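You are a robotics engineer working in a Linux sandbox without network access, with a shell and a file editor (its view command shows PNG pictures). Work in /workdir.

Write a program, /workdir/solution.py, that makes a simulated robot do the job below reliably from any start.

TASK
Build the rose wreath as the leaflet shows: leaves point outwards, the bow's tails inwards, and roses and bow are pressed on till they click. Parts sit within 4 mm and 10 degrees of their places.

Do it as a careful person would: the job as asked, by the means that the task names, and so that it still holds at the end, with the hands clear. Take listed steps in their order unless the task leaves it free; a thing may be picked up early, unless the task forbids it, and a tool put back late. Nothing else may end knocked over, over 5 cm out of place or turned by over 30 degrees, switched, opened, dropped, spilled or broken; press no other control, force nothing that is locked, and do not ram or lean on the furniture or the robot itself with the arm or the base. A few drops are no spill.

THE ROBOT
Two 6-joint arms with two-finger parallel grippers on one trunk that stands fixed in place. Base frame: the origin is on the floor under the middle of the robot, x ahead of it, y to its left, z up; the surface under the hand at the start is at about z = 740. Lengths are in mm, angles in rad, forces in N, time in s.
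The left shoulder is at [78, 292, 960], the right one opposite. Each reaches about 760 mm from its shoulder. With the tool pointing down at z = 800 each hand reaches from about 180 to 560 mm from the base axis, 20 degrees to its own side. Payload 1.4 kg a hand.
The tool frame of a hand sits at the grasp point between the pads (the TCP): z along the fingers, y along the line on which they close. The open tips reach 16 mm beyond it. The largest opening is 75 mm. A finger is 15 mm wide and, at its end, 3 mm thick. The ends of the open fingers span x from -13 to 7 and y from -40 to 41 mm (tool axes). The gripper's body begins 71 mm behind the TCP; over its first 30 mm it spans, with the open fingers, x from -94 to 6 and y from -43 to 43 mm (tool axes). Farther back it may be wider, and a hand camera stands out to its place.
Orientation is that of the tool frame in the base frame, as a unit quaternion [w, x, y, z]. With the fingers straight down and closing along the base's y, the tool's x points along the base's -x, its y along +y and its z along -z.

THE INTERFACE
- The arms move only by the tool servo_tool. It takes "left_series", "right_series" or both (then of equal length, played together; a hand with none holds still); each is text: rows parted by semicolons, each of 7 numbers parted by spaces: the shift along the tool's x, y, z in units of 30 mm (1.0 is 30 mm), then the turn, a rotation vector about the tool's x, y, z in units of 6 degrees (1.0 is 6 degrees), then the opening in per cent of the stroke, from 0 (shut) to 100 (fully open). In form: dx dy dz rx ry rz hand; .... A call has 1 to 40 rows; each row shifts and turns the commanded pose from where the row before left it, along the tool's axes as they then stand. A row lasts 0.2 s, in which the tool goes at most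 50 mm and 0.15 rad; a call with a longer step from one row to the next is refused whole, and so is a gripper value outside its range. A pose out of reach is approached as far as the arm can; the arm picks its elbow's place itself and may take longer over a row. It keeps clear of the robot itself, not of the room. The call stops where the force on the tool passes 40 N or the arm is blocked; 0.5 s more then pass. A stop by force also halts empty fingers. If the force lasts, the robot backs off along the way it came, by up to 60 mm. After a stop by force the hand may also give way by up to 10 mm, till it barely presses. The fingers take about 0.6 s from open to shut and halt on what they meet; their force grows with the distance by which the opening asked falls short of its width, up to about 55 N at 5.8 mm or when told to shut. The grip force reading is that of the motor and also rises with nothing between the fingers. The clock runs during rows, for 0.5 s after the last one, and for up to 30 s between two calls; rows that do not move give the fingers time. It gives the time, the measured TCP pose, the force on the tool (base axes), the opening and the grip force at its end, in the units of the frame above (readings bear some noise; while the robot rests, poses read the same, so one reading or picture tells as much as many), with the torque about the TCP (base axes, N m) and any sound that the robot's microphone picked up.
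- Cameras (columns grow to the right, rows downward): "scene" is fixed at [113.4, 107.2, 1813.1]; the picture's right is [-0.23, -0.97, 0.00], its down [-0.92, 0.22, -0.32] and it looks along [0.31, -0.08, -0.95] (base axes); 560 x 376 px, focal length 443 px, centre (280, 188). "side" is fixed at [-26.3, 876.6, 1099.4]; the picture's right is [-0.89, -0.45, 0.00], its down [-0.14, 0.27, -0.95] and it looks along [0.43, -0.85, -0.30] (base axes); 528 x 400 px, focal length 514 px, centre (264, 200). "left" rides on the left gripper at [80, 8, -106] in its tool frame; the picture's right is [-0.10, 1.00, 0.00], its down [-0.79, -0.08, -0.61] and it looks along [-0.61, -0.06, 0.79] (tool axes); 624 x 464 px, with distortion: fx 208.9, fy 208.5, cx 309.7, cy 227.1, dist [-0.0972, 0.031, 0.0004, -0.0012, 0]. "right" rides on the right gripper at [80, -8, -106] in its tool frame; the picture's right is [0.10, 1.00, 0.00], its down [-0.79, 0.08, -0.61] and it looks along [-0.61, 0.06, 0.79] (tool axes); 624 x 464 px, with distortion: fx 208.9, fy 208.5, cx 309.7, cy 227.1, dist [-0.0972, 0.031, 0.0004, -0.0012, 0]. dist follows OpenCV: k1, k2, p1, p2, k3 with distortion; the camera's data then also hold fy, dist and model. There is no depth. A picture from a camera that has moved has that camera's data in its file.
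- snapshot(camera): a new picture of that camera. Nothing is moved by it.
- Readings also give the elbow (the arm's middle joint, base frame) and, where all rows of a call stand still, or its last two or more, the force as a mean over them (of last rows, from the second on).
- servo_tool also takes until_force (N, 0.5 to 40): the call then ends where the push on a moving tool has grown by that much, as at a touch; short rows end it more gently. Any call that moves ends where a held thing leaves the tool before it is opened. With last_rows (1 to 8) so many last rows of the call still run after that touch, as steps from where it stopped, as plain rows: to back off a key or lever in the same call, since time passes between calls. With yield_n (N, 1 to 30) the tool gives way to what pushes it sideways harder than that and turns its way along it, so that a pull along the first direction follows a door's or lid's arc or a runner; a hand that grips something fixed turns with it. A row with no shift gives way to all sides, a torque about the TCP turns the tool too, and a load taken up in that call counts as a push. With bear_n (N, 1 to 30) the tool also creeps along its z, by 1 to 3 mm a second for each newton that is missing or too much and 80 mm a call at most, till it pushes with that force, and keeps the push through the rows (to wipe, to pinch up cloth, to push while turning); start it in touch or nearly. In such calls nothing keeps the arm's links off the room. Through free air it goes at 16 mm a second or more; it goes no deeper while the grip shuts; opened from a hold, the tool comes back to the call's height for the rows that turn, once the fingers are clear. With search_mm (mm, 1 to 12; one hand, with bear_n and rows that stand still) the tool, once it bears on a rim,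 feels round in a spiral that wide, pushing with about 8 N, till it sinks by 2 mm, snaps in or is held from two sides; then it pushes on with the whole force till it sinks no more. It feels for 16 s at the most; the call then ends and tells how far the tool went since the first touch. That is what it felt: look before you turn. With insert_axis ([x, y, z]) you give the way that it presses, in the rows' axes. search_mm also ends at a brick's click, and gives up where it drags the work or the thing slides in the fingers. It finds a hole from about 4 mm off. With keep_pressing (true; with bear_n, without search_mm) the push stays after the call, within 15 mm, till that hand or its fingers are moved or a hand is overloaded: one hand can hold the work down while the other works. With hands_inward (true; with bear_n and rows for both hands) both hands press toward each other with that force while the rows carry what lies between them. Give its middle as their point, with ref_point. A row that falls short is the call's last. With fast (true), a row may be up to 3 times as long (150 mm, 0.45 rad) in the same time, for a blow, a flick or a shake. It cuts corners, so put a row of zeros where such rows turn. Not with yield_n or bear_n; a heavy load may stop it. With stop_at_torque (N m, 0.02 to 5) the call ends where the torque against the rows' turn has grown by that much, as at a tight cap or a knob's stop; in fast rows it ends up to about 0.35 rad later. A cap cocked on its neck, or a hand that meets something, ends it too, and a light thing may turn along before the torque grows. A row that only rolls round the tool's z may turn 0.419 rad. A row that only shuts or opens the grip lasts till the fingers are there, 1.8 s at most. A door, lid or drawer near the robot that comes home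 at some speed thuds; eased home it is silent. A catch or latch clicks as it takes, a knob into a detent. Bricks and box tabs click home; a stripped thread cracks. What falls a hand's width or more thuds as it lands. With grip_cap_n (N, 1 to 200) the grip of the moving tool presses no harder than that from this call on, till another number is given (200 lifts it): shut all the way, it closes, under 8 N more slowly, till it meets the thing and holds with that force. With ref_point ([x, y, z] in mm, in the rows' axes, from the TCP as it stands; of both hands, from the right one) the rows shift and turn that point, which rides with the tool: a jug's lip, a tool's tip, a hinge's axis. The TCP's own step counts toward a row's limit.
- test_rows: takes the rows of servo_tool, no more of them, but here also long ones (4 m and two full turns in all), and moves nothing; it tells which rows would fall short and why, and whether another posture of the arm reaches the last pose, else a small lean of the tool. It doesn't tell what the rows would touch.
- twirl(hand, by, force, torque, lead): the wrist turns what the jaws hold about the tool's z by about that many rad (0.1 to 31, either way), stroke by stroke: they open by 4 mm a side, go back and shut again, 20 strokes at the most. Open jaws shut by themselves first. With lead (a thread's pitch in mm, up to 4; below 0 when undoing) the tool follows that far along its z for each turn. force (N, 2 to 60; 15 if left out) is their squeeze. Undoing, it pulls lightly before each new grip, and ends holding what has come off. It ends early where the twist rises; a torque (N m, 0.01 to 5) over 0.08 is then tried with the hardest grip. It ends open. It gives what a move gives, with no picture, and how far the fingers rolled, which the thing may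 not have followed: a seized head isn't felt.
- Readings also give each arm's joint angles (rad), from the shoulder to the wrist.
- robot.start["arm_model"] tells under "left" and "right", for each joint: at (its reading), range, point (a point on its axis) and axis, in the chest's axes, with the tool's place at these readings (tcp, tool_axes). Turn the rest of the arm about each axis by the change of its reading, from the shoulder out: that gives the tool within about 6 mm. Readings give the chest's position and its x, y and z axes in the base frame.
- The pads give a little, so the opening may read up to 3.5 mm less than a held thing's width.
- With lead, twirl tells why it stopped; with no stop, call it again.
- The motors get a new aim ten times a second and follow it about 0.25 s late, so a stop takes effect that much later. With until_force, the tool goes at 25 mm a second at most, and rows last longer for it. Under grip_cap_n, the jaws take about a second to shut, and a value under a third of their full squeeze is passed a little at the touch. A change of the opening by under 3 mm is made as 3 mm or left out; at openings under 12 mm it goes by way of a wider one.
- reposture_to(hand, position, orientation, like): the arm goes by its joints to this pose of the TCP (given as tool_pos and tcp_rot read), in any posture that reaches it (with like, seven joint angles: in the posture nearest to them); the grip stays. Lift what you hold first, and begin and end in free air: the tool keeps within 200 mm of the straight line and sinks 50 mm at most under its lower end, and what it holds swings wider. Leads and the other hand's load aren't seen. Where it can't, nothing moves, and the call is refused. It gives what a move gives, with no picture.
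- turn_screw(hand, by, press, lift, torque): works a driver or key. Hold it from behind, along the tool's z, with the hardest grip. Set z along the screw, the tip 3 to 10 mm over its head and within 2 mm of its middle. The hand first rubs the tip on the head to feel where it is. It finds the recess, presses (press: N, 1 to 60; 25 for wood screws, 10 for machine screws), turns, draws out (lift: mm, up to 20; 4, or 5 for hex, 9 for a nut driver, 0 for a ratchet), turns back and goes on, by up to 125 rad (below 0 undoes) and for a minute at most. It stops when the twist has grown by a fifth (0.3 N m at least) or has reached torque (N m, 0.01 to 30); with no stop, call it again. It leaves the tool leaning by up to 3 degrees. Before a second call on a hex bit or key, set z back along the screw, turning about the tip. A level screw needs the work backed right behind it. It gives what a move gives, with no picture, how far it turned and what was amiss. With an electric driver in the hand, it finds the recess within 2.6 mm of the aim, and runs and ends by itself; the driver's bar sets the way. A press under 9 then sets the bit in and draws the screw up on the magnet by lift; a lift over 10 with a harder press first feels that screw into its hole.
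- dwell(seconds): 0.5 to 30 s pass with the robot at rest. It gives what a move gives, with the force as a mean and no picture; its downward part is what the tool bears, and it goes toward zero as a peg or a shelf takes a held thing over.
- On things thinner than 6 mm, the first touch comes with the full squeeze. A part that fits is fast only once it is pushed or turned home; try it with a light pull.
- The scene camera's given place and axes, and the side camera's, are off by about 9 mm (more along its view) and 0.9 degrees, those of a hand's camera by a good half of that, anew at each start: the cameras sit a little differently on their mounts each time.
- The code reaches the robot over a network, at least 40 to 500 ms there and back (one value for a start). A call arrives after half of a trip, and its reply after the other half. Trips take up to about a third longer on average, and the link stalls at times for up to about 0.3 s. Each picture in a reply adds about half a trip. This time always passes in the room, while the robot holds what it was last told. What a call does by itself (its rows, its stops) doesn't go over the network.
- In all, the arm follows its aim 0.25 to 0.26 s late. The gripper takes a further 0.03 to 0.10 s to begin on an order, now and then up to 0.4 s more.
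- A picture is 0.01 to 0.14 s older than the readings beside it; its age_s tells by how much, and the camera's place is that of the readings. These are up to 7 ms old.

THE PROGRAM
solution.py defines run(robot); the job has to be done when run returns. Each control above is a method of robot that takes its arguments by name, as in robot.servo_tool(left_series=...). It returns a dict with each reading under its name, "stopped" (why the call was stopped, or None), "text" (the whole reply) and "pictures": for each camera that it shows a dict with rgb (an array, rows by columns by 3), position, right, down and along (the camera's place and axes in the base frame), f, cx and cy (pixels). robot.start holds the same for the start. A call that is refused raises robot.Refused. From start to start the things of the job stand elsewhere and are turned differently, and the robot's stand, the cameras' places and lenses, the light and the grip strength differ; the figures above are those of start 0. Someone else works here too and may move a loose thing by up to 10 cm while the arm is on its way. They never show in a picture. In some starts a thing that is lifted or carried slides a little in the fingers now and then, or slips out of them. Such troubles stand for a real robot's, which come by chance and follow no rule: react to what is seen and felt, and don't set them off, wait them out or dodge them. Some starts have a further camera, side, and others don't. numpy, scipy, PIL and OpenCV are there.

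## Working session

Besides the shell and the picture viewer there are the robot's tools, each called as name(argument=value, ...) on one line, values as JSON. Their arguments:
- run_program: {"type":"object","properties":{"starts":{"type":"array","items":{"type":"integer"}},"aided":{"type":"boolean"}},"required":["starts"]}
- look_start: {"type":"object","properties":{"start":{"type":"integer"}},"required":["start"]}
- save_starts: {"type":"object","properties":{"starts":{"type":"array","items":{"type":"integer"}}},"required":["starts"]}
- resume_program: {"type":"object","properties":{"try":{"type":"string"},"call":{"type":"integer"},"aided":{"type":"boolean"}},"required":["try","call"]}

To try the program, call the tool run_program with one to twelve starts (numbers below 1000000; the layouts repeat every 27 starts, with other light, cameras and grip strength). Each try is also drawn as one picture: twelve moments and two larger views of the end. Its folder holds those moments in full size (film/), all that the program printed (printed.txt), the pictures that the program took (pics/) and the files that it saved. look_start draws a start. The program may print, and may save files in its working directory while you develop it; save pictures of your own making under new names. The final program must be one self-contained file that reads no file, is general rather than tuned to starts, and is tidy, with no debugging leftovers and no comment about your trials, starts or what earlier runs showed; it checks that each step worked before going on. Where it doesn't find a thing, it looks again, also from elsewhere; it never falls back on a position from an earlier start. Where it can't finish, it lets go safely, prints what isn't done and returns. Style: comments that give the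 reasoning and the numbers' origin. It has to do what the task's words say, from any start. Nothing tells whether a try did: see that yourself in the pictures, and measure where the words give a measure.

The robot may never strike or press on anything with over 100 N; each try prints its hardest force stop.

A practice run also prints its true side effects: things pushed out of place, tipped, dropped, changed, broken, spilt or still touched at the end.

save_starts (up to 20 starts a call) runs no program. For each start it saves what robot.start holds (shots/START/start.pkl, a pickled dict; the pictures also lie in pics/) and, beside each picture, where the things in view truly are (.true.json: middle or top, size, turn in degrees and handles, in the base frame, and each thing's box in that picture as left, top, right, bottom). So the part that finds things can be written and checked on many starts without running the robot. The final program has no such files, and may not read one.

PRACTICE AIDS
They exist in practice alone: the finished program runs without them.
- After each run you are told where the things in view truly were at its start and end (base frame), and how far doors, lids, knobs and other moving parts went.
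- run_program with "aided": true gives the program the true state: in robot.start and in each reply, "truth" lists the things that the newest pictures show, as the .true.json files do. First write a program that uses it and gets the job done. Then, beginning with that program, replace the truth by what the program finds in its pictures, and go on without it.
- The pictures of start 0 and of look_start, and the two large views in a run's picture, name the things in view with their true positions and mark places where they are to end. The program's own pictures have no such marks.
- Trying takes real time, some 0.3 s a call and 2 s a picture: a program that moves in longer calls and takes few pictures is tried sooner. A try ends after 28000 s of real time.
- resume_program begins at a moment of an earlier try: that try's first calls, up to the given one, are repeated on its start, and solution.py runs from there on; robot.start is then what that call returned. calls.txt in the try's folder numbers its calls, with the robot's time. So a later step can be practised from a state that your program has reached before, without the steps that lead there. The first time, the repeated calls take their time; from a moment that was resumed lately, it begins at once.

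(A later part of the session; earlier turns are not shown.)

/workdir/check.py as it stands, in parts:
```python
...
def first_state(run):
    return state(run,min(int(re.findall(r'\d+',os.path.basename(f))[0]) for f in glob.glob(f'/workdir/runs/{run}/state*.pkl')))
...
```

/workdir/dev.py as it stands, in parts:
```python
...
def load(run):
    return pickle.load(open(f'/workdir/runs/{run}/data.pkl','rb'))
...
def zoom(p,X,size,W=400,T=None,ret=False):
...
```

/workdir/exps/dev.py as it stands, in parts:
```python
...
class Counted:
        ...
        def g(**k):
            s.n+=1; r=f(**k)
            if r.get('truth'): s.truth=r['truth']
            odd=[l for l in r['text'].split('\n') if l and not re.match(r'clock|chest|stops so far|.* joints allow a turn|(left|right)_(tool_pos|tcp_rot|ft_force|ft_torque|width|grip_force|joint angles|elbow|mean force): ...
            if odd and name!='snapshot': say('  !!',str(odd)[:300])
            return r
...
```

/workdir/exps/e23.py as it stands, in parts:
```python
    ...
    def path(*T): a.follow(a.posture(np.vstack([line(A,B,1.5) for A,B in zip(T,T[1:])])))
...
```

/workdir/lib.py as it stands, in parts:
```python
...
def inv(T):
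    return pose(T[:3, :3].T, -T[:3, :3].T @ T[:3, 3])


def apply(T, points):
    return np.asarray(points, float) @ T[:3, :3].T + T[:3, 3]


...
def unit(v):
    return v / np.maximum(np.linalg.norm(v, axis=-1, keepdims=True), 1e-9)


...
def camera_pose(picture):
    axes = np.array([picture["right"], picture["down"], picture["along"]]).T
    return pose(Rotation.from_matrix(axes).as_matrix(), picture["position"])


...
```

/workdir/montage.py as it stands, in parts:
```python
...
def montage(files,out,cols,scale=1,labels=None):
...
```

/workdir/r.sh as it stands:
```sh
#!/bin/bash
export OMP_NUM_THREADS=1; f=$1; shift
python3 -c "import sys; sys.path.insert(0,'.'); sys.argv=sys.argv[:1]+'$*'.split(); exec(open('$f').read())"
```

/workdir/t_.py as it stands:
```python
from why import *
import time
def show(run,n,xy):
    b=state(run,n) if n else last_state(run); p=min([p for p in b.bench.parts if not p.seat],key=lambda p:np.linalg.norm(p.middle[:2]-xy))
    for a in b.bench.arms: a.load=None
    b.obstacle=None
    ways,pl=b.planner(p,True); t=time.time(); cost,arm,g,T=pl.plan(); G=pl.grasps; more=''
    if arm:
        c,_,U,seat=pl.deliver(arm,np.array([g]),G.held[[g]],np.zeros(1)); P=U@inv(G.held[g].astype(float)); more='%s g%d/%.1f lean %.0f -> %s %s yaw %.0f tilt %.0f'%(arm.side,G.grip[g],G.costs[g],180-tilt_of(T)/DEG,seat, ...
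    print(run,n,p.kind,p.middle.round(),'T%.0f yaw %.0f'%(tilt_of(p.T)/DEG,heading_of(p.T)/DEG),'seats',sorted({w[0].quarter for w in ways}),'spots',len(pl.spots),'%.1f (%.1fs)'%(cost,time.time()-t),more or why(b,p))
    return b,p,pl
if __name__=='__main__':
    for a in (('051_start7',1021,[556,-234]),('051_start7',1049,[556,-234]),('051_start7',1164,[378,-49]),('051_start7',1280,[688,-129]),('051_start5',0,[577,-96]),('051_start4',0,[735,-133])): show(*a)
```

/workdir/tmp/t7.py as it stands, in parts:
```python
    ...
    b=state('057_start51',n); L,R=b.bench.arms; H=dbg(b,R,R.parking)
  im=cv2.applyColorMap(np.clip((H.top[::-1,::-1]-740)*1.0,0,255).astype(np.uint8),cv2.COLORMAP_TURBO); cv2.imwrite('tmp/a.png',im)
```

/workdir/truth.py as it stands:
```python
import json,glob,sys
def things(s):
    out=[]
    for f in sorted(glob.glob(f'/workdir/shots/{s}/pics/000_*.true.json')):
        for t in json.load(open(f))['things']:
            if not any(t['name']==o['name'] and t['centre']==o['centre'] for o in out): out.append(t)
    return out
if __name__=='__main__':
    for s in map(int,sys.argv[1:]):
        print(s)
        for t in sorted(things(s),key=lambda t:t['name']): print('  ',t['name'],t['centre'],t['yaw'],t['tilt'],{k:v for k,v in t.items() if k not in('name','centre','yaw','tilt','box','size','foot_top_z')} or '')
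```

run_program(starts=[69,70,71,78,45,47,49,50,52,53,34,75], aided=true)

```text
start 69: the program ran to its end; ended at 2400 s after 1235 calls; force stops 0; side effects: none; picture: runs/058_start69/film.png
truly, at the start (base frame, mm): looped wreath arc middle [500.0, 90.0, 751.0], turned 66.0 degrees; plain wreath arc middle [313.0, 167.0, 751.0], turned -75.0 degrees; plain wreath arc middle [384.0, 347.0, 765.0], turned -95.0 degrees; plain wreath arc middle [317.0, 354.0, 765.0], turned -95.0 degrees; leaf sprig middle [576.0, -296.0, 742.0], turned -89.0 degrees; leaf sprig middle [427.0, -160.0, 759.0], turned 0.0 degrees; leaf sprig middle [396.0, 53.0, 742.0], turned 7.0 degrees; leaf sprig middle [209.0, -139.0, 742.0], turned -178.0 degrees; leaf sprig middle [562.0, -35.0, 742.0], turned 49.0 degrees; wreath rose middle [414.0, -78.0, 770.0], turned -69.0 degrees; wreath rose middle [360.0, -343.0, 756.0], turned -178.0 degrees; wreath rose middle [383.0, -217.0, 770.0], turned 82.0 degrees; wreath rose middle [257.0, -310.0, 756.0], turned 13.0 degrees; wreath rose middle [282.0, 44.0, 756.0], turned 90.0 degrees; wreath rose middle [298.0, -225.0, 770.0], turned 171.0 degrees; satin bow middle [468.0, 212.0, 762.0], turned 82.0 degrees
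truly, at the end (base frame, mm): looped wreath arc middle [432.0, 82.0, 751.0], turned -91.0 degrees; plain wreath arc middle [349.0, 155.0, 751.0], turned -2.0 degrees; plain wreath arc middle [276.0, 89.0, 751.0], turned 88.0 degrees; plain wreath arc middle [343.0, 15.0, 751.0], turned 178.0 degrees; leaf sprig middle [442.0, 32.0, 759.0], turned -29.0 degrees; leaf sprig middle [443.0, 135.0, 759.0], turned 27.0 degrees; leaf sprig middle [343.0, -24.0, 759.0], turned -92.0 degrees; leaf sprig middle [349.0, 195.0, 759.0], turned 88.0 degrees; leaf sprig middle [237.0, 89.0, 759.0], turned 178.0 degrees; wreath rose middle [379.0, 158.0, 770.0], turned -53.0 degrees; wreath rose middle [273.0, 119.0, 770.0], turned 175.0 degrees; wreath rose middle [313.0, 12.0, 770.0], turned 145.0 degrees; wreath rose middle [376.0, 10.0, 770.0], turned 120.0 degrees; wreath rose middle [317.0, 160.0, 770.0], turned 124.0 degrees; wreath rose middle [271.0, 57.0, 770.0], turned -166.0 degrees; satin bow middle [407.0, 84.0, 769.0], turned -91.0 degrees
Setback: the plain arc does not sit in its place
Setback: no grasp for the leaf
Setback: the leaf may have been moved
The wreath is built.
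GOOD 1.3 mm 1 deg

start 70: the program ran to its end; ended at 2242 s after 1055 calls; force stops 0; side effects: none; picture: runs/058_start70/film.png
truly, at the start (base frame, mm): looped wreath arc middle [574.0, 35.0, 751.0], turned -72.0 degrees; plain wreath arc middle [544.0, 355.0, 765.0], turned 71.0 degrees; plain wreath arc middle [451.0, 309.0, 765.0], turned -111.0 degrees; plain wreath arc middle [387.0, 333.0, 765.0], turned -111.0 degrees; leaf sprig middle [521.0, -394.0, 742.0], turned -163.0 degrees; leaf sprig middle [477.0, -210.0, 759.0], turned 0.0 degrees; leaf sprig middle [391.0, -434.0, 742.0], turned 175.0 degrees; leaf sprig middle [562.0, -104.0, 745.0], turned 129.0 degrees; leaf sprig middle [348.0, 0.0, 742.0], turned -107.0 degrees; wreath rose middle [264.0, 109.0, 756.0], turned 19.0 degrees; wreath rose middle [463.0, -70.0, 756.0], turned -53.0 degrees; wreath rose middle [393.0, -230.0, 770.0], turned 1.0 degrees; wreath rose middle [530.0, -271.0, 770.0], turned -18.0 degrees; wreath rose middle [281.0, -207.0, 757.0], turned -141.0 degrees; wreath rose middle [321.0, -72.0, 756.0], turned 173.0 degrees; satin bow middle [254.0, 325.0, 755.0], turned -106.0 degrees
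truly, at the end (base frame, mm): looped wreath arc middle [433.0, 22.0, 751.0], turned -94.0 degrees; plain wreath arc middle [352.0, 97.0, 751.0], turned -3.0 degrees; plain wreath arc middle [277.0, 33.0, 751.0], turned 86.0 degrees; plain wreath arc middle [341.0, -42.0, 751.0], turned 177.0 degrees; leaf sprig middle [340.0, -82.0, 759.0], turned -93.0 degrees; leaf sprig middle [440.0, -29.0, 759.0], turned -32.0 degrees; leaf sprig middle [238.0, 34.0, 759.0], turned 176.0 degrees; leaf sprig middle [353.0, 137.0, 759.0], turned 87.0 degrees; leaf sprig middle [446.0, 73.0, 759.0], turned 24.0 degrees; wreath rose middle [383.0, 100.0, 770.0], turned 82.0 degrees; wreath rose middle [311.0, -45.0, 770.0], turned -3.0 degrees; wreath rose middle [275.0, 63.0, 770.0], turned -34.0 degrees; wreath rose middle [271.0, 0.0, 770.0], turned -22.0 degrees; wreath rose middle [320.0, 103.0, 770.0], turned 97.0 degrees; wreath rose middle [373.0, -48.0, 770.0], turned 76.0 degrees; satin bow middle [408.0, 24.0, 769.0], turned -93.0 degrees
The wreath is built.
GOOD 3.1 mm 1 deg

start 71: the program ran to its end; ended at 2052 s after 1136 calls; force stops 0; side effects: none; picture: runs/058_start71/film.png
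truly, at the start (base frame, mm): looped wreath arc middle [581.0, 225.0, 751.0], turned -177.0 degrees; plain wreath arc middle [577.0, 547.0, 765.0], turned 108.0 degrees; plain wreath arc middle [461.0, 488.0, 765.0], turned -100.0 degrees; plain wreath arc middle [364.0, 453.0, 765.0], turned -104.0 degrees; leaf sprig middle [450.0, 92.0, 742.0], turned 75.0 degrees; leaf sprig middle [477.0, -110.0, 759.0], turned 0.0 degrees; leaf sprig middle [508.0, -321.0, 742.0], turned -33.0 degrees; leaf sprig middle [369.0, 152.0, 742.0], turned 126.0 degrees; leaf sprig middle [605.0, 74.0, 742.0], turned -118.0 degrees; wreath rose middle [284.0, 148.0, 756.0], turned -8.0 degrees; wreath rose middle [512.0, 3.0, 770.0], turned -152.0 degrees; wreath rose middle [394.0, -94.0, 770.0], turned -23.0 degrees; wreath rose middle [544.0, -245.0, 757.0], turned -102.0 degrees; wreath rose middle [388.0, -202.0, 770.0], turned -122.0 degrees; wreath rose middle [319.0, -173.0, 770.0], turned -89.0 degrees; satin bow middle [366.0, 259.0, 754.0], turned 174.0 degrees
truly, at the end (base frame, mm): looped wreath arc middle [434.0, 113.0, 751.0], turned -91.0 degrees; plain wreath arc middle [351.0, 186.0, 751.0], turned -2.0 degrees; plain wreath arc middle [346.0, 47.0, 751.0], turned 178.0 degrees; plain wreath arc middle [279.0, 120.0, 751.0], turned 89.0 degrees; leaf sprig middle [445.0, 165.0, 759.0], turned 27.0 degrees; leaf sprig middle [443.0, 63.0, 759.0], turned -29.0 degrees; leaf sprig middle [240.0, 119.0, 759.0], turned 179.0 degrees; leaf sprig middle [351.0, 226.0, 759.0], turned 88.0 degrees; leaf sprig middle [346.0, 8.0, 759.0], turned -92.0 degrees; wreath rose middle [381.0, 190.0, 770.0], turned 88.0 degrees; wreath rose middle [276.0, 150.0, 770.0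], turned 161.0 degrees; wreath rose middle [316.0, 44.0, 770.0], turned 33.0 degrees; wreath rose middle [275.0, 87.0, 770.0], turned 105.0 degrees; wreath rose middle [378.0, 42.0, 770.0], turned -50.0 degrees; wreath rose middle [318.0, 192.0, 770.0], turned -161.0 degrees; satin bow middle [409.0, 115.0, 769.0], turned -91.0 degrees
Setback: the looped arc is not where it was
Setback: no free way for the left arm
The wreath is built.
GOOD 1.8 mm 1 deg

start 78: the program ran to its end; ended at 2592 s after 1318 calls; force stops 0; side effects: none; picture: runs/058_start78/film.png
truly, at the start (base frame, mm): looped wreath arc middle [556.0, 111.0, 751.0], turned -110.0 degrees; plain wreath arc middle [365.0, 225.0, 751.0], turned 23.0 degrees; plain wreath arc middle [489.0, 468.0, 765.0], turned -83.0 degrees; plain wreath arc middle [421.0, 460.0, 765.0], turned -83.0 degrees; leaf sprig middle [307.0, 136.0, 742.0], turned 10.0 degrees; leaf sprig middle [477.0, -110.0, 759.0], turned 0.0 degrees; leaf sprig middle [355.0, -320.0, 742.0], turned 168.0 degrees; leaf sprig middle [403.0, -246.0, 750.0], turned 39.0 degrees; leaf sprig middle [532.0, -153.0, 759.0], turned 0.0 degrees; wreath rose middle [449.0, 76.0, 756.0], turned 29.0 degrees; wreath rose middle [609.0, -205.0, 756.0], turned 45.0 degrees; wreath rose middle [402.0, -110.0, 770.0], turned -90.0 degrees; wreath rose middle [282.0, -97.0, 758.0], turned 154.0 degrees; wreath rose middle [504.0, 240.0, 756.0], turned 38.0 degrees; wreath rose middle [484.0, -296.0, 756.0], turned 47.0 degrees; satin bow middle [317.0, 509.0, 767.0], turned 52.0 degrees
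truly, at the end (base frame, mm): looped wreath arc middle [308.0, 184.0, 751.0], turned 30.0 degrees; plain wreath arc middle [383.0, 49.0, 751.0], turned -150.0 degrees; plain wreath arc middle [289.0, 76.0, 751.0], turned 120.0 degrees; plain wreath arc middle [411.0, 143.0, 751.0], turned -60.0 degrees; leaf sprig middle [444.0, 164.0, 759.0], turned 30.0 degrees; leaf sprig middle [346.0, 218.0, 759.0], turned 92.0 degrees; leaf sprig middle [404.0, 16.0, 759.0], turned -60.0 degrees; leaf sprig middle [255.0, 55.0, 759.0], turned -150.0 degrees; leaf sprig middle [257.0, 167.0, 759.0], turned 148.0 degrees; wreath rose middle [429.0, 120.0, 770.0], turned -59.0 degrees; wreath rose middle [270.0, 100.0, 770.0], turned 145.0 degrees; wreath rose middle [359.0, 30.0, 770.0], turned 108.0 degrees; wreath rose middle [398.0, 174.0, 770.0], turned -83.0 degrees; wreath rose middle [413.0, 62.0, 770.0], turned 12.0 degrees; wreath rose middle [301.0, 46.0, 770.0], turned 79.0 degrees; satin bow middle [319.0, 162.0, 769.0], turned 30.0 degrees
Setback: the leaf may have been moved
Setback: the leaf may have been moved
The wreath is built.
GOOD 2.2 mm 0 deg

start 45: the program ran to its end; ended at 2430 s after 1048 calls; force stops 0; side effects: none; picture: runs/058_start45/film.png
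truly, at the start (base frame, mm): looped wreath arc middle [579.0, 57.0, 751.0], turned 150.0 degrees; plain wreath arc middle [618.0, 422.0, 762.0], turned 117.0 degrees; plain wreath arc middle [509.0, 401.0, 765.0], turned -75.0 degrees; plain wreath arc middle [443.0, 384.0, 765.0], turned -75.0 degrees; leaf sprig middle [304.0, -292.0, 742.0], turned 59.0 degrees; leaf sprig middle [527.0, -210.0, 759.0], turned 0.0 degrees; leaf sprig middle [309.0, -129.0, 742.0], turned -89.0 degrees; leaf sprig middle [639.0, -54.0, 742.0], turned -2.0 degrees; leaf sprig middle [342.0, -27.0, 742.0], turned 105.0 degrees; wreath rose middle [464.0, -67.0, 756.0], turned -174.0 degrees; wreath rose middle [502.0, -137.0, 770.0], turned -123.0 degrees; wreath rose middle [438.0, -154.0, 770.0], turned -178.0 degrees; wreath rose middle [578.0, -354.0, 756.0], turned 50.0 degrees; wreath rose middle [459.0, -314.0, 770.0], turned 173.0 degrees; wreath rose middle [629.0, -274.0, 757.0], turned -105.0 degrees; satin bow middle [343.0, 391.0, 768.0], turned -31.0 degrees
truly, at the end (base frame, mm): looped wreath arc middle [311.0, 65.0, 751.0], turned 75.0 degrees; plain wreath arc middle [373.0, -26.0, 751.0], turned 164.0 degrees; plain wreath arc middle [413.0, 107.0, 751.0], turned -16.0 degrees; plain wreath arc middle [459.0, 20.0, 751.0], turned -106.0 degrees; leaf sprig middle [314.0, 116.0, 759.0], turned 137.0 degrees; leaf sprig middle [497.0, 11.0, 759.0], turned -16.0 degrees; leaf sprig middle [363.0, -65.0, 759.0], turned -106.0 degrees; leaf sprig middle [423.0, 145.0, 759.0], turned 74.0 degrees; leaf sprig middle [287.0, 17.0, 759.0], turned -168.0 degrees; wreath rose middle [455.0, -10.0, 770.0], turned 145.0 degrees; wreath rose middle [343.0, -22.0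, 770.0], turned 82.0 degrees; wreath rose middle [443.0, 103.0, 770.0], turned -150.0 degrees; wreath rose middle [403.0, -39.0, 770.0], turned 103.0 degrees; wreath rose middle [471.0, 50.0, 770.0], turned 153.0 degrees; wreath rose middle [383.0, 120.0, 770.0], turned -106.0 degrees; satin bow middle [334.0, 57.0, 769.0], turned 75.0 degrees
Setback: the leaf may have been moved
The wreath is built.
GOOD 2.7 mm 1 deg

start 47: the program ran to its end; ended at 2050 s after 1062 calls; force stops 0; side effects: none; picture: runs/058_start47/film.png
truly, at the start (base frame, mm): looped wreath arc middle [549.0, 151.0, 751.0], turned -75.0 degrees; plain wreath arc middle [531.0, 308.0, 762.0], turned -28.0 degrees; plain wreath arc middle [435.0, 434.0, 765.0], turned -103.0 degrees; plain wreath arc middle [369.0, 449.0, 765.0], turned -103.0 degrees; leaf sprig middle [687.0, -223.0, 742.0], turned 66.0 degrees; leaf sprig middle [477.0, -160.0, 759.0], turned 0.0 degrees; leaf sprig middle [463.0, 26.0, 742.0], turned 112.0 degrees; leaf sprig middle [562.0, -146.0, 749.0], turned -159.0 degrees; leaf sprig middle [422.0, -340.0, 742.0], turned -9.0 degrees; wreath rose middle [284.0, -68.0, 758.0], turned 43.0 degrees; wreath rose middle [491.0, -335.0, 756.0], turned 67.0 degrees; wreath rose middle [381.0, -107.0, 770.0], turned 76.0 degrees; wreath rose middle [350.0, 48.0, 756.0], turned -59.0 degrees; wreath rose middle [541.0, 0.0, 756.0], turned -34.0 degrees; wreath rose middle [281.0, -287.0, 756.0], turned 15.0 degrees; satin bow middle [308.0, 562.0, 768.0], turned -159.0 degrees
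truly, at the end (base frame, mm): looped wreath arc middle [439.0, 92.0, 751.0], turned -84.0 degrees; plain wreath arc middle [283.0, 80.0, 751.0], turned 96.0 degrees; plain wreath arc middle [347.0, 155.0, 751.0], turned 5.0 degrees; plain wreath arc middle [359.0, 15.0, 751.0], turned -175.0 degrees; leaf sprig middle [244.0, 74.0, 759.0], turned -174.0 degrees; leaf sprig middle [342.0, 194.0, 759.0], turned 95.0 degrees; leaf sprig middle [443.0, 146.0, 759.0], turned 34.0 degrees; leaf sprig middle [364.0, -24.0, 759.0], turned -85.0 degrees; leaf sprig middle [454.0, 44.0, 759.0], turned -22.0 degrees; wreath rose middle [376.0, 162.0, 770.0], turned 79.0 degrees; wreath rose middle [329.0, 9.0, 770.0], turned 173.0 degrees; wreath rose middle [276.0, 109.0, 770.0], turned -168.0 degrees; wreath rose middle [314.0, 156.0, 770.0], turned -146.0 degrees; wreath rose middle [282.0, 47.0, 770.0], turned 80.0 degrees; wreath rose middle [391.0, 14.0, 770.0], turned -53.0 degrees; satin bow middle [414.0, 91.0, 769.0], turned -84.0 degrees
Setback: the leaf may have been moved
The wreath is built.
GOOD 1.2 mm 1 deg

start 49: the program ran to its end; ended at 2234 s after 1081 calls; force stops 0; side effects: none; picture: runs/058_start49/film.png
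truly, at the start (base frame, mm): looped wreath arc middle [531.0, 8.0, 751.0], turned -116.0 degrees; plain wreath arc middle [506.0, 256.0, 762.0], turned 36.0 degrees; plain wreath arc middle [388.0, 271.0, 765.0], turned -87.0 degrees; plain wreath arc middle [320.0, 267.0, 765.0], turned -87.0 degrees; leaf sprig middle [587.0, -371.0, 742.0], turned 3.0 degrees; leaf sprig middle [427.0, -310.0, 759.0], turned 0.0 degrees; leaf sprig middle [257.0, -441.0, 742.0], turned -14.0 degrees; leaf sprig middle [344.0, -98.0, 742.0], turned 162.0 degrees; leaf sprig middle [421.0, -144.0, 742.0], turned -141.0 degrees; wreath rose middle [253.0, -255.0, 770.0], turned -31.0 degrees; wreath rose middle [578.0, -246.0, 756.0], turned -180.0 degrees; wreath rose middle [352.0, -310.0, 770.0], turned -90.0 degrees; wreath rose middle [346.0, -484.0, 756.0], turned 105.0 degrees; wreath rose middle [221.0, 36.0, 756.0], turned -126.0 degrees; wreath rose middle [495.0, -449.0, 756.0], turned -10.0 degrees; satin bow middle [414.0, 90.0, 754.0], turned -89.0 degrees
truly, at the end (base frame, mm): looped wreath arc middle [422.0, 3.0, 751.0], turned -88.0 degrees; plain wreath arc middle [335.0, 70.0, 751.0], turned 2.0 degrees; plain wreath arc middle [338.0, -69.0, 751.0], turned -178.0 degrees; plain wreath arc middle [267.0, -1.0, 751.0], turned 92.0 degrees; leaf sprig middle [430.0, 56.0, 759.0], turned 30.0 degrees; leaf sprig middle [434.0, -47.0, 759.0], turned -26.0 degrees; leaf sprig middle [332.0, 110.0, 759.0], turned 92.0 degrees; leaf sprig middle [228.0, -4.0, 759.0], turned -178.0 degrees; leaf sprig middle [341.0, -109.0, 759.0], turned -88.0 degrees; wreath rose middle [364.0, 75.0, 770.0], turned 14.0 degrees; wreath rose middle [308.0, -74.0, 770.0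], turned 61.0 degrees; wreath rose middle [262.0, 29.0, 770.0], turned 86.0 degrees; wreath rose middle [370.0, -72.0, 770.0], turned 45.0 degrees; wreath rose middle [302.0, 73.0, 770.0], turned -152.0 degrees; wreath rose middle [264.0, -34.0, 770.0], turned -139.0 degrees; satin bow middle [397.0, 3.0, 769.0], turned -88.0 degrees
The wreath is built.
GOOD 2.3 mm 0 deg

start 50: the program ran to its end; ended at 2320 s after 1133 calls; force stops 0; side effects: none; picture: runs/058_start50/film.png
truly, at the start (base frame, mm): looped wreath arc middle [528.0, 29.0, 751.0], turned 61.0 degrees; plain wreath arc middle [608.0, 261.0, 751.0], turned -77.0 degrees; plain wreath arc middle [435.0, 350.0, 765.0], turned -94.0 degrees; plain wreath arc middle [367.0, 355.0, 765.0], turned -94.0 degrees; leaf sprig middle [606.0, -304.0, 742.0], turned -73.0 degrees; leaf sprig middle [477.0, -210.0, 759.0], turned 0.0 degrees; leaf sprig middle [357.0, -401.0, 742.0], turned 160.0 degrees; leaf sprig middle [594.0, -376.0, 742.0], turned -162.0 degrees; leaf sprig middle [462.0, -385.0, 742.0], turned -15.0 degrees; wreath rose middle [380.0, 179.0, 756.0], turned 157.0 degrees; wreath rose middle [272.0, -303.0, 756.0], turned -71.0 degrees; wreath rose middle [398.0, -223.0, 770.0], turned -131.0 degrees; wreath rose middle [305.0, -162.0, 770.0], turned 161.0 degrees; wreath rose middle [305.0, 38.0, 756.0], turned -68.0 degrees; wreath rose middle [378.0, -49.0, 756.0], turned 72.0 degrees; satin bow middle [283.0, 134.0, 754.0], turned 46.0 degrees
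truly, at the end (base frame, mm): looped wreath arc middle [293.0, 91.0, 751.0], turned 45.0 degrees; plain wreath arc middle [303.0, -19.0, 751.0], turned 135.0 degrees; plain wreath arc middle [403.0, 78.0, 751.0], turned -45.0 degrees; plain wreath arc middle [401.0, -20.0, 751.0], turned -135.0 degrees; leaf sprig middle [276.0, -48.0, 759.0], turned -135.0 degrees; leaf sprig middle [430.0, 107.0, 759.0], turned 45.0 degrees; leaf sprig middle [249.0, 61.0, 759.0], turned 163.0 degrees; leaf sprig middle [430.0, -47.0, 759.0], turned -45.0 degrees; leaf sprig middle [321.0, 133.0, 759.0], turned 107.0 degrees; wreath rose middle [427.0, 60.0, 770.0], turned -86.0 degrees; wreath rose middle [279.0, -1.0, 770.0], turned 0.0 degrees; wreath rose middle [383.0, -44.0, 770.0], turned -11.0 degrees; wreath rose middle [323.0, -45.0, 770.0], turned 8.0 degrees; wreath rose middle [427.0, 0.0, 770.0], turned 55.0 degrees; wreath rose middle [383.0, 104.0, 770.0], turned 29.0 degrees; satin bow middle [310.0, 73.0, 769.0], turned 46.0 degrees
Setback: the leaf was not gripped well
Setback: no grasp for the leaf
The wreath is built.
GOOD 2.0 mm 1 deg

start 52: the program ran to its end; ended at 1752 s after 1014 calls; force stops 0; side effects: none; picture: runs/058_start52/film.png
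truly, at the start (base frame, mm): looped wreath arc middle [595.0, 166.0, 751.0], turned -94.0 degrees; plain wreath arc middle [614.0, 370.0, 765.0], turned 82.0 degrees; plain wreath arc middle [517.0, 417.0, 765.0], turned -97.0 degrees; plain wreath arc middle [449.0, 426.0, 765.0], turned -97.0 degrees; leaf sprig middle [475.0, 191.0, 742.0], turned -155.0 degrees; leaf sprig middle [547.0, -128.0, 759.0], turned 3.0 degrees; leaf sprig middle [582.0, -234.0, 749.0], turned 139.0 degrees; leaf sprig middle [389.0, 84.0, 742.0], turned 169.0 degrees; leaf sprig middle [478.0, 51.0, 742.0], turned 118.0 degrees; wreath rose middle [316.0, -84.0, 756.0], turned 105.0 degrees; wreath rose middle [547.0, -33.0, 770.0], turned 77.0 degrees; wreath rose middle [472.0, -131.0, 770.0], turned -87.0 degrees; wreath rose middle [311.0, -173.0, 756.0], turned 172.0 degrees; wreath rose middle [618.0, 15.0, 756.0], turned -54.0 degrees; wreath rose middle [376.0, -323.0, 756.0], turned 47.0 degrees; satin bow middle [465.0, 293.0, 760.0], turned -96.0 degrees
truly, at the end (base frame, mm): looped wreath arc middle [340.0, 177.0, 751.0], turned 33.0 degrees; plain wreath arc middle [328.0, 66.0, 751.0], turned 124.0 degrees; plain wreath arc middle [446.0, 141.0, 751.0], turned -57.0 degrees; plain wreath arc middle [424.0, 44.0, 751.0], turned -147.0 degrees; leaf sprig middle [296.0, 43.0, 759.0], turned -146.0 degrees; leaf sprig middle [291.0, 157.0, 759.0], turned 151.0 degrees; leaf sprig middle [447.0, 12.0, 759.0], turned -57.0 degrees; leaf sprig middle [377.0, 213.0, 759.0], turned 95.0 degrees; leaf sprig middle [479.0, 164.0, 759.0], turned 33.0 degrees; wreath rose middle [466.0, 118.0, 770.0], turned 150.0 degrees; wreath rose middle [308.0, 89.0, 770.0],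 turned 121.0 degrees; wreath rose middle [401.0, 25.0, 770.0], turned -53.0 degrees; wreath rose middle [453.0, 59.0, 770.0], turned 104.0 degrees; wreath rose middle [432.0, 171.0, 770.0], turned 6.0 degrees; wreath rose middle [343.0, 37.0, 770.0], turned -29.0 degrees; satin bow middle [353.0, 156.0, 769.0], turned 33.0 degrees
The wreath is built.
GOOD 1.7 mm 1 deg

start 53: the program ran to its end; ended at 2086 s after 1069 calls; force stops 0; side effects: none; picture: runs/058_start53/film.png
truly, at the start (base frame, mm): looped wreath arc middle [636.0, 88.0, 751.0], turned -125.0 degrees; plain wreath arc middle [642.0, 404.0, 762.0], turned 159.0 degrees; plain wreath arc middle [517.0, 391.0, 765.0], turned -101.0 degrees; plain wreath arc middle [450.0, 404.0, 765.0], turned -101.0 degrees; leaf sprig middle [559.0, -310.0, 742.0], turned -176.0 degrees; leaf sprig middle [527.0, -160.0, 759.0], turned 0.0 degrees; leaf sprig middle [303.0, -71.0, 741.0], turned -144.0 degrees; leaf sprig middle [485.0, 23.0, 742.0], turned -145.0 degrees; leaf sprig middle [466.0, -327.0, 742.0], turned -157.0 degrees; wreath rose middle [359.0, 23.0, 756.0], turned 19.0 degrees; wreath rose middle [314.0, -194.0, 756.0], turned 113.0 degrees; wreath rose middle [437.0, -108.0, 770.0], turned -74.0 degrees; wreath rose middle [642.0, -57.0, 756.0], turned 159.0 degrees; wreath rose middle [400.0, 119.0, 756.0], turned -75.0 degrees; wreath rose middle [394.0, -213.0, 770.0], turned 175.0 degrees; satin bow middle [317.0, 339.0, 761.0], turned -162.0 degrees
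truly, at the end (base frame, mm): looped wreath arc middle [445.0, 107.0, 751.0], turned -85.0 degrees; plain wreath arc middle [365.0, 31.0, 751.0], turned -175.0 degrees; plain wreath arc middle [355.0, 171.0, 751.0], turned 5.0 degrees; plain wreath arc middle [290.0, 96.0, 751.0], turned 96.0 degrees; leaf sprig middle [251.0, 91.0, 759.0], turned -174.0 degrees; leaf sprig middle [350.0, 210.0, 759.0], turned 95.0 degrees; leaf sprig middle [451.0, 160.0, 759.0], turned 33.0 degrees; leaf sprig middle [370.0, -8.0, 759.0], turned -85.0 degrees; leaf sprig middle [460.0, 58.0, 759.0], turned -23.0 degrees; wreath rose middle [335.0, 25.0, 770.0], turned -17.0 degrees; wreath rose middle [283.0, 126.0, 770.0], turned 164.0 degrees; wreath rose middle [384.0, 177.0, 770.0], turned -67.0 degrees; wreath rose middle [398.0, 30.0, 770.0], turned 173.0 degrees; wreath rose middle [322.0, 172.0, 770.0], turned 65.0 degrees; wreath rose middle [290.0, 63.0, 770.0], turned 11.0 degrees; satin bow middle [421.0, 106.0, 769.0], turned -85.0 degrees
The wreath is built.
GOOD 2.1 mm 1 deg

start 34: the program ran to its end; ended at 2549 s after 1301 calls; force stops 0; side effects: none; picture: runs/058_start34/film.png
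truly, at the start (base frame, mm): looped wreath arc middle [593.0, 39.0, 751.0], turned -86.0 degrees; plain wreath arc middle [649.0, 253.0, 762.0], turned 59.0 degrees; plain wreath arc middle [536.0, 359.0, 765.0], turned -91.0 degrees; plain wreath arc middle [468.0, 360.0, 765.0], turned -91.0 degrees; leaf sprig middle [366.0, -46.0, 742.0], turned 6.0 degrees; leaf sprig middle [529.0, -218.0, 759.0], turned 2.0 degrees; leaf sprig middle [311.0, -328.0, 742.0], turned -80.0 degrees; leaf sprig middle [631.0, -109.0, 742.0], turned -38.0 degrees; leaf sprig middle [626.0, -188.0, 742.0], turned -63.0 degrees; wreath rose middle [496.0, 2.0, 756.0], turned -16.0 degrees; wreath rose middle [592.0, -346.0, 760.0], turned -8.0 degrees; wreath rose middle [454.0, -221.0, 770.0], turned -88.0 degrees; wreath rose middle [321.0, -188.0, 756.0], turned -122.0 degrees; wreath rose middle [435.0, -390.0, 756.0], turned -102.0 degrees; wreath rose middle [418.0, 45.0, 756.0], turned -109.0 degrees; satin bow middle [323.0, 121.0, 754.0], turned 1.0 degrees
truly, at the end (base frame, mm): looped wreath arc middle [460.0, 40.0, 751.0], turned -85.0 degrees; plain wreath arc middle [379.0, -35.0, 751.0], turned -175.0 degrees; plain wreath arc middle [371.0, 105.0, 751.0], turned 5.0 degrees; plain wreath arc middle [306.0, 31.0, 751.0], turned 94.0 degrees; leaf sprig middle [267.0, 26.0, 759.0], turned -176.0 degrees; leaf sprig middle [366.0, 144.0, 759.0], turned 95.0 degrees; leaf sprig middle [474.0, -9.0, 759.0], turned -24.0 degrees; leaf sprig middle [384.0, -74.0, 759.0], turned -85.0 degrees; leaf sprig middle [466.0, 94.0, 759.0], turned 33.0 degrees; wreath rose middle [400.0, 111.0, 770.0], turned 141.0 degrees; wreath rose middle [300.0, 60.0, 770.0], turned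 105.0 degrees; wreath rose middle [350.0, -41.0, 770.0], turned 112.0 degrees; wreath rose middle [338.0, 106.0, 770.0], turned -81.0 degrees; wreath rose middle [305.0, -2.0, 770.0], turned -46.0 degrees; wreath rose middle [412.0, -36.0, 770.0], turned 134.0 degrees; satin bow middle [436.0, 40.0, 769.0], turned -86.0 degrees
Setback: the leaf may have been moved
Setback: the leaf was not gripped well
Setback: the white rose is not where it was
The wreath is built.
GOOD 2.6 mm 1 deg

start 75: the program ran to its end; ended at 3100 s after 1680 calls; force stops 0; side effects: none; picture: runs/058_start75/film.png
truly, at the start (base frame, mm): looped wreath arc middle [588.0, 218.0, 751.0], turned 136.0 degrees; plain wreath arc middle [633.0, 443.0, 760.0], turned 46.0 degrees; plain wreath arc middle [495.0, 484.0, 765.0], turned -81.0 degrees; plain wreath arc middle [428.0, 473.0, 765.0], turned -81.0 degrees; leaf sprig middle [386.0, 68.0, 742.0], turned -34.0 degrees; leaf sprig middle [527.0, -110.0, 759.0], turned 0.0 degrees; leaf sprig middle [549.0, -246.0, 750.0], turned 30.0 degrees; leaf sprig middle [570.0, 79.0, 742.0], turned -131.0 degrees; leaf sprig middle [499.0, -307.0, 742.0], turned 136.0 degrees; wreath rose middle [621.0, -290.0, 756.0], turned 99.0 degrees; wreath rose middle [358.0, -293.0, 756.0], turned -26.0 degrees; wreath rose middle [452.0, -110.0, 770.0], turned -90.0 degrees; wreath rose middle [462.0, 88.0, 756.0], turned -89.0 degrees; wreath rose middle [655.0, 71.0, 756.0], turned -115.0 degrees; wreath rose middle [302.0, -138.0, 756.0], turned 125.0 degrees; satin bow middle [398.0, 323.0, 754.0], turned 56.0 degrees
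truly, at the end (base frame, mm): looped wreath arc middle [451.0, 130.0, 751.0], turned -82.0 degrees; plain wreath arc middle [357.0, 187.0, 751.0], turned 9.0 degrees; plain wreath arc middle [374.0, 49.0, 751.0], turned -171.0 degrees; plain wreath arc middle [297.0, 109.0, 751.0], turned 98.0 degrees; leaf sprig middle [454.0, 183.0, 759.0], turned 36.0 degrees; leaf sprig middle [468.0, 82.0, 759.0], turned -20.0 degrees; leaf sprig middle [350.0, 226.0, 759.0], turned 99.0 degrees; leaf sprig middle [381.0, 10.0, 759.0], turned -81.0 degrees; leaf sprig middle [258.0, 102.0, 759.0], turned -172.0 degrees; wreath rose middle [386.0, 196.0, 770.0], turned -57.0 degrees; wreath rose middle [288.0, 138.0, 770.0], turned -124.0 degrees; wreath rose middle [345.0, 40.0, 770.0], turned 130.0 degrees; wreath rose middle [324.0, 186.0, 770.0], turned 114.0 degrees; wreath rose middle [406.0, 50.0, 770.0], turned -65.0 degrees; wreath rose middle [297.0, 76.0, 770.0], turned -172.0 degrees; satin bow middle [426.0, 127.0, 769.0], turned -82.0 degrees
Setback: the leaf may have been moved
Setback: the orange rose does not click on
The wreath is built.
GOOD 2.8 mm 1 deg
```

```bash
cd /workdir && ls runs/058_start75/film | tail -5
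```

```text
07_1364s.png
08_1687s.png
09_2076s.png
10_2831s.png
11_3100s.png
```

View /workdir/runs/058_start75/film.png

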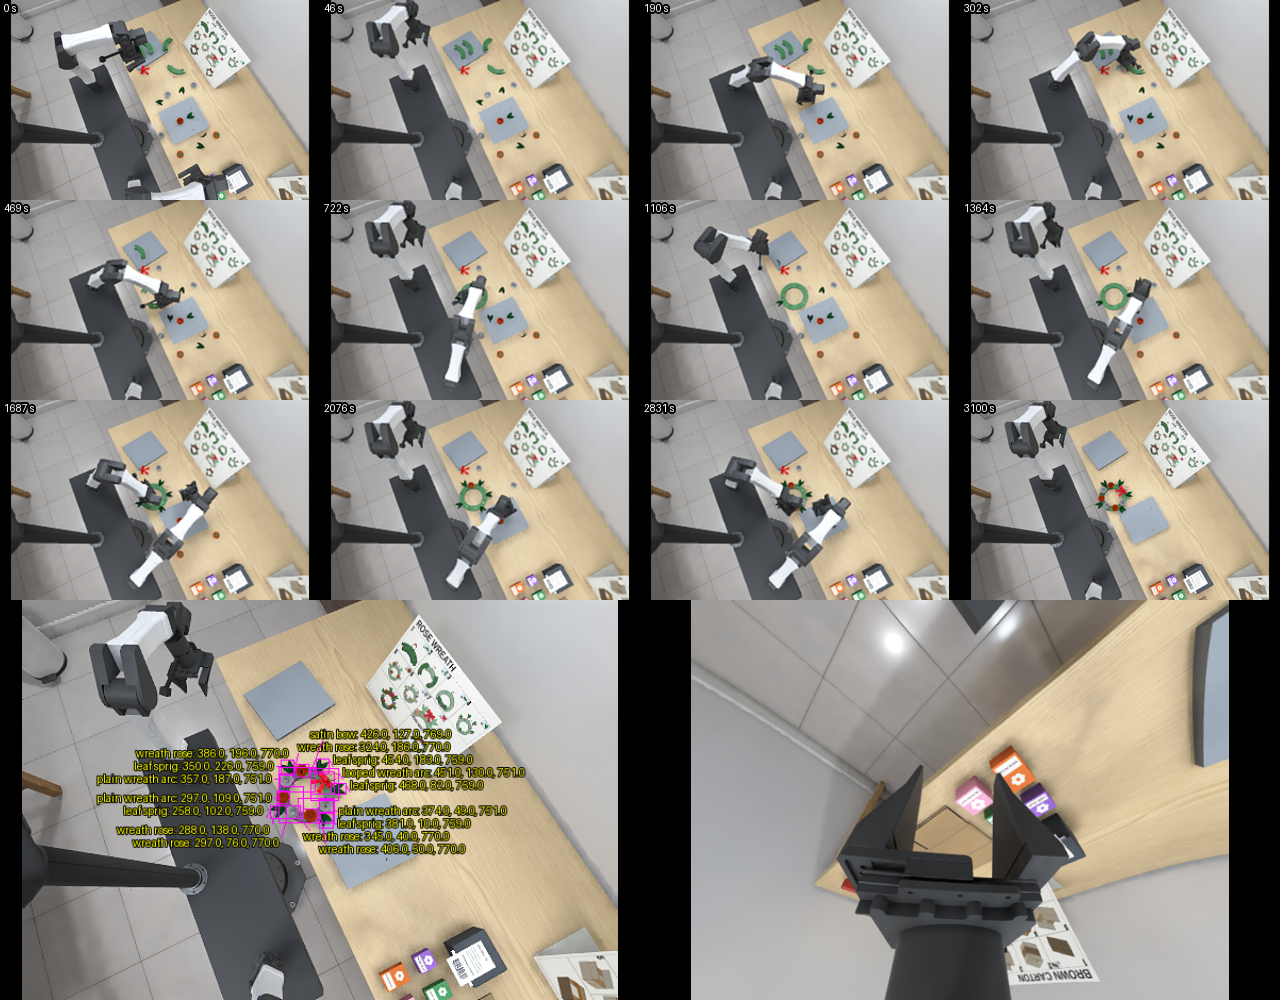

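```bash
cd /workdir; ls shots | head -40; ls shots/0/pics; python3 truth.py 5 | cut -c1-160 | tail -8
```

```text
0
1
10
11
12
13
14
15
16
17
18
19
2
20
21
22
23
24
25
26
27
3
31
4
5
54
6
7
8
9
000_left.json
000_left.png
000_left.true.json
000_right.json
000_right.png
000_right.true.json
000_scene.json
000_scene.png
000_scene.true.json
000_side.json
000_side.png
000_side.true.json
   plain wreath arc [400.0, 393.0, 765.0] -106.0 0 
   satin bow [395.0, 133.0, 754.0] 129.0 0 
   wreath rose [275.0, -107.0, 756.0] 115.0 0 
   wreath rose [327.0, -233.0, 770.0] 68.0 0 
   wreath rose [383.0, -152.0, 770.0] 85.0 0 
   wreath rose [385.0, -369.0, 756.0] 24.0 0 
   wreath rose [456.0, -369.0, 756.0] -30.0 0 
   wreath rose [394.0, -16.0, 756.0] 28.0 0 
```

```bash
cd /workdir && cat > tmp/t.py <<'EOF'
import cv2,numpy as np,json
ims=[]
for s in range(27):
    im=cv2.imread(f'shots/{s}/pics/000_scene.png'); h=cv2.cvtColor(im,cv2.COLOR_BGR2HSV)
    top=im[:150]; g=(top[...,1].astype(int)-top[...,2]>12)&(top[...,1].astype(int)-top[...,0]>8)
    d=cv2.GaussianBlur(g.astype(np.float32),(0,0),18); d[105:]=0
    y,x=np.unravel_index(d.argmax(),d.shape)
    ims.append(cv2.resize(cv2.getRectSubPix(im,(130,90),(float(x),float(y))),None,fx=2.4,fy=2.4,interpolation=cv2.INTER_CUBIC)); cv2.putText(ims[-1],str(s),(3,16),0,.6,(0,0,255),2)
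ims+=[0*ims[0]]*3
cv2.imwrite('tmp/a.png',np.vstack([np.hstack(ims[i:i+5]) for i in range(0,30,5)]))
EOF
python3 tmp/t.py
```

```text
(no output)
```

View /workdir/tmp/a.png

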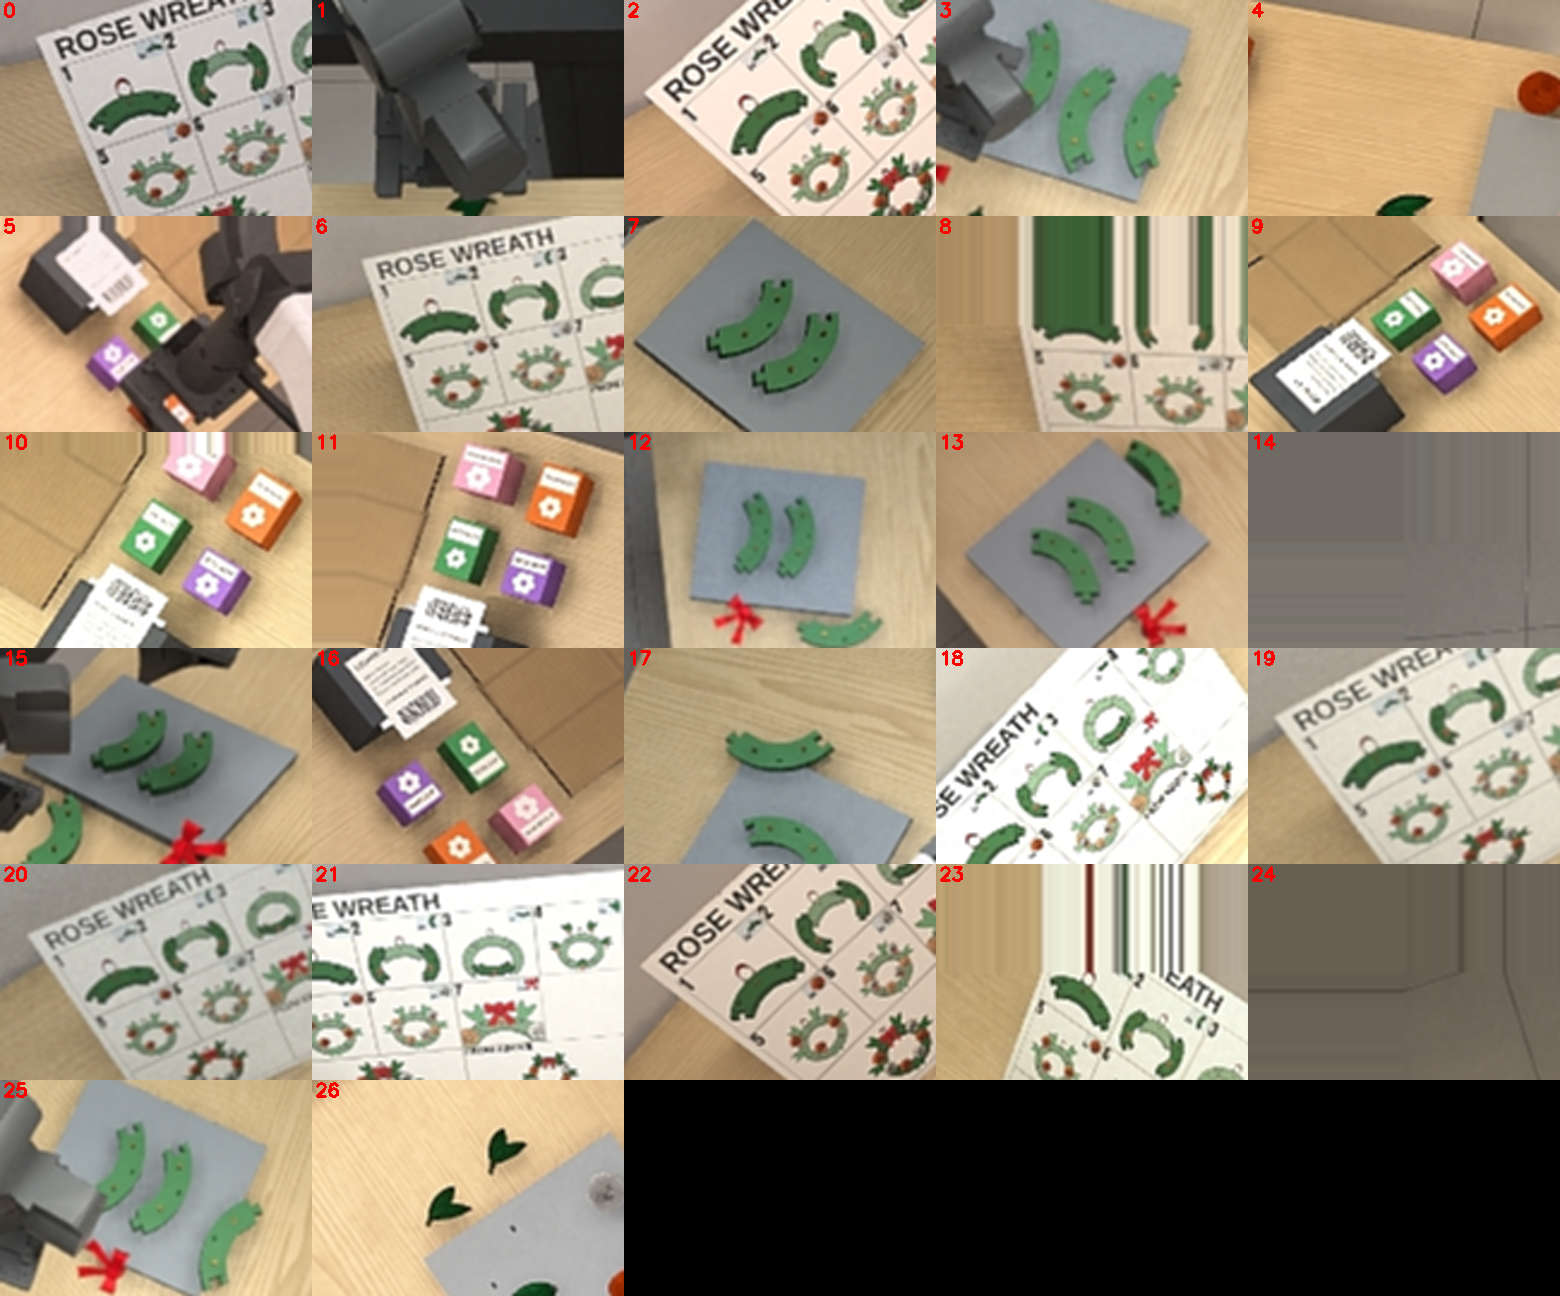

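```bash
cd /workdir && cat > tmp/t.py <<'EOF'
from t_ import *
import glob
runs={int(r.split('start')[1])%27:r[5:] for r in sorted(glob.glob('runs/05[678]_*'))}
print(sorted(runs)); ims=[]
for s,run in sorted(runs.items()):
    b=first_state(run); G=b.bench.ground; xy=np.moveaxis(np.indices(G.SIZE),0,2)*G.CELL+G.CORNER
    m=(G.top>930)&(xy[...,0]>620)&(xy[...,1]>-430); X=np.r_[np.median(xy[m],0),870]; best=(0,None)
    for f in glob.glob(f'runs/{run}/pics/*.json')[::3]+glob.glob(f'runs/{run}/pics/00[0-9]_s*.json'):
        if 'true' in f: continue
        p=json.load(open(f)); T=camera_pose(p); l=apply(inv(T),X); d=unit(T[:3,3]-X)
        if l[2]<50: continue
        u=l[:2]/l[2]*p['f']
        if abs(u[0])>p['cx']*.75 or u[1]>(p['cy']*.7 if 'scene' in f or 'side' in f else -60) or u[1]<-p['cy']*.75: continue
        w=p['f']/l[2]*max(d@unit(np.array([-1,0,.45])),0)**2
        if w>best[0]: best=(w,f,p,T)
    w,f,p,T=best; p['rgb']=cv2.imread(f[:-4]+'png')[...,::-1].copy()
    im,_=zoom(p,X,400,260,T,True); cv2.putText(im,str(s),(3,16),0,.6,(0,0,255),2); ims.append(im)
montage(ims,'/workdir/tmp/a.png',6)
EOF
./r.sh tmp/t.py
```

```text
[0, 1, 2, 3, 4, 5, 6, 7, 8, 9, 10, 11, 12, 13, 14, 15, 16, 17, 18, 19, 20, 21, 22, 23, 24, 25, 26]
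```

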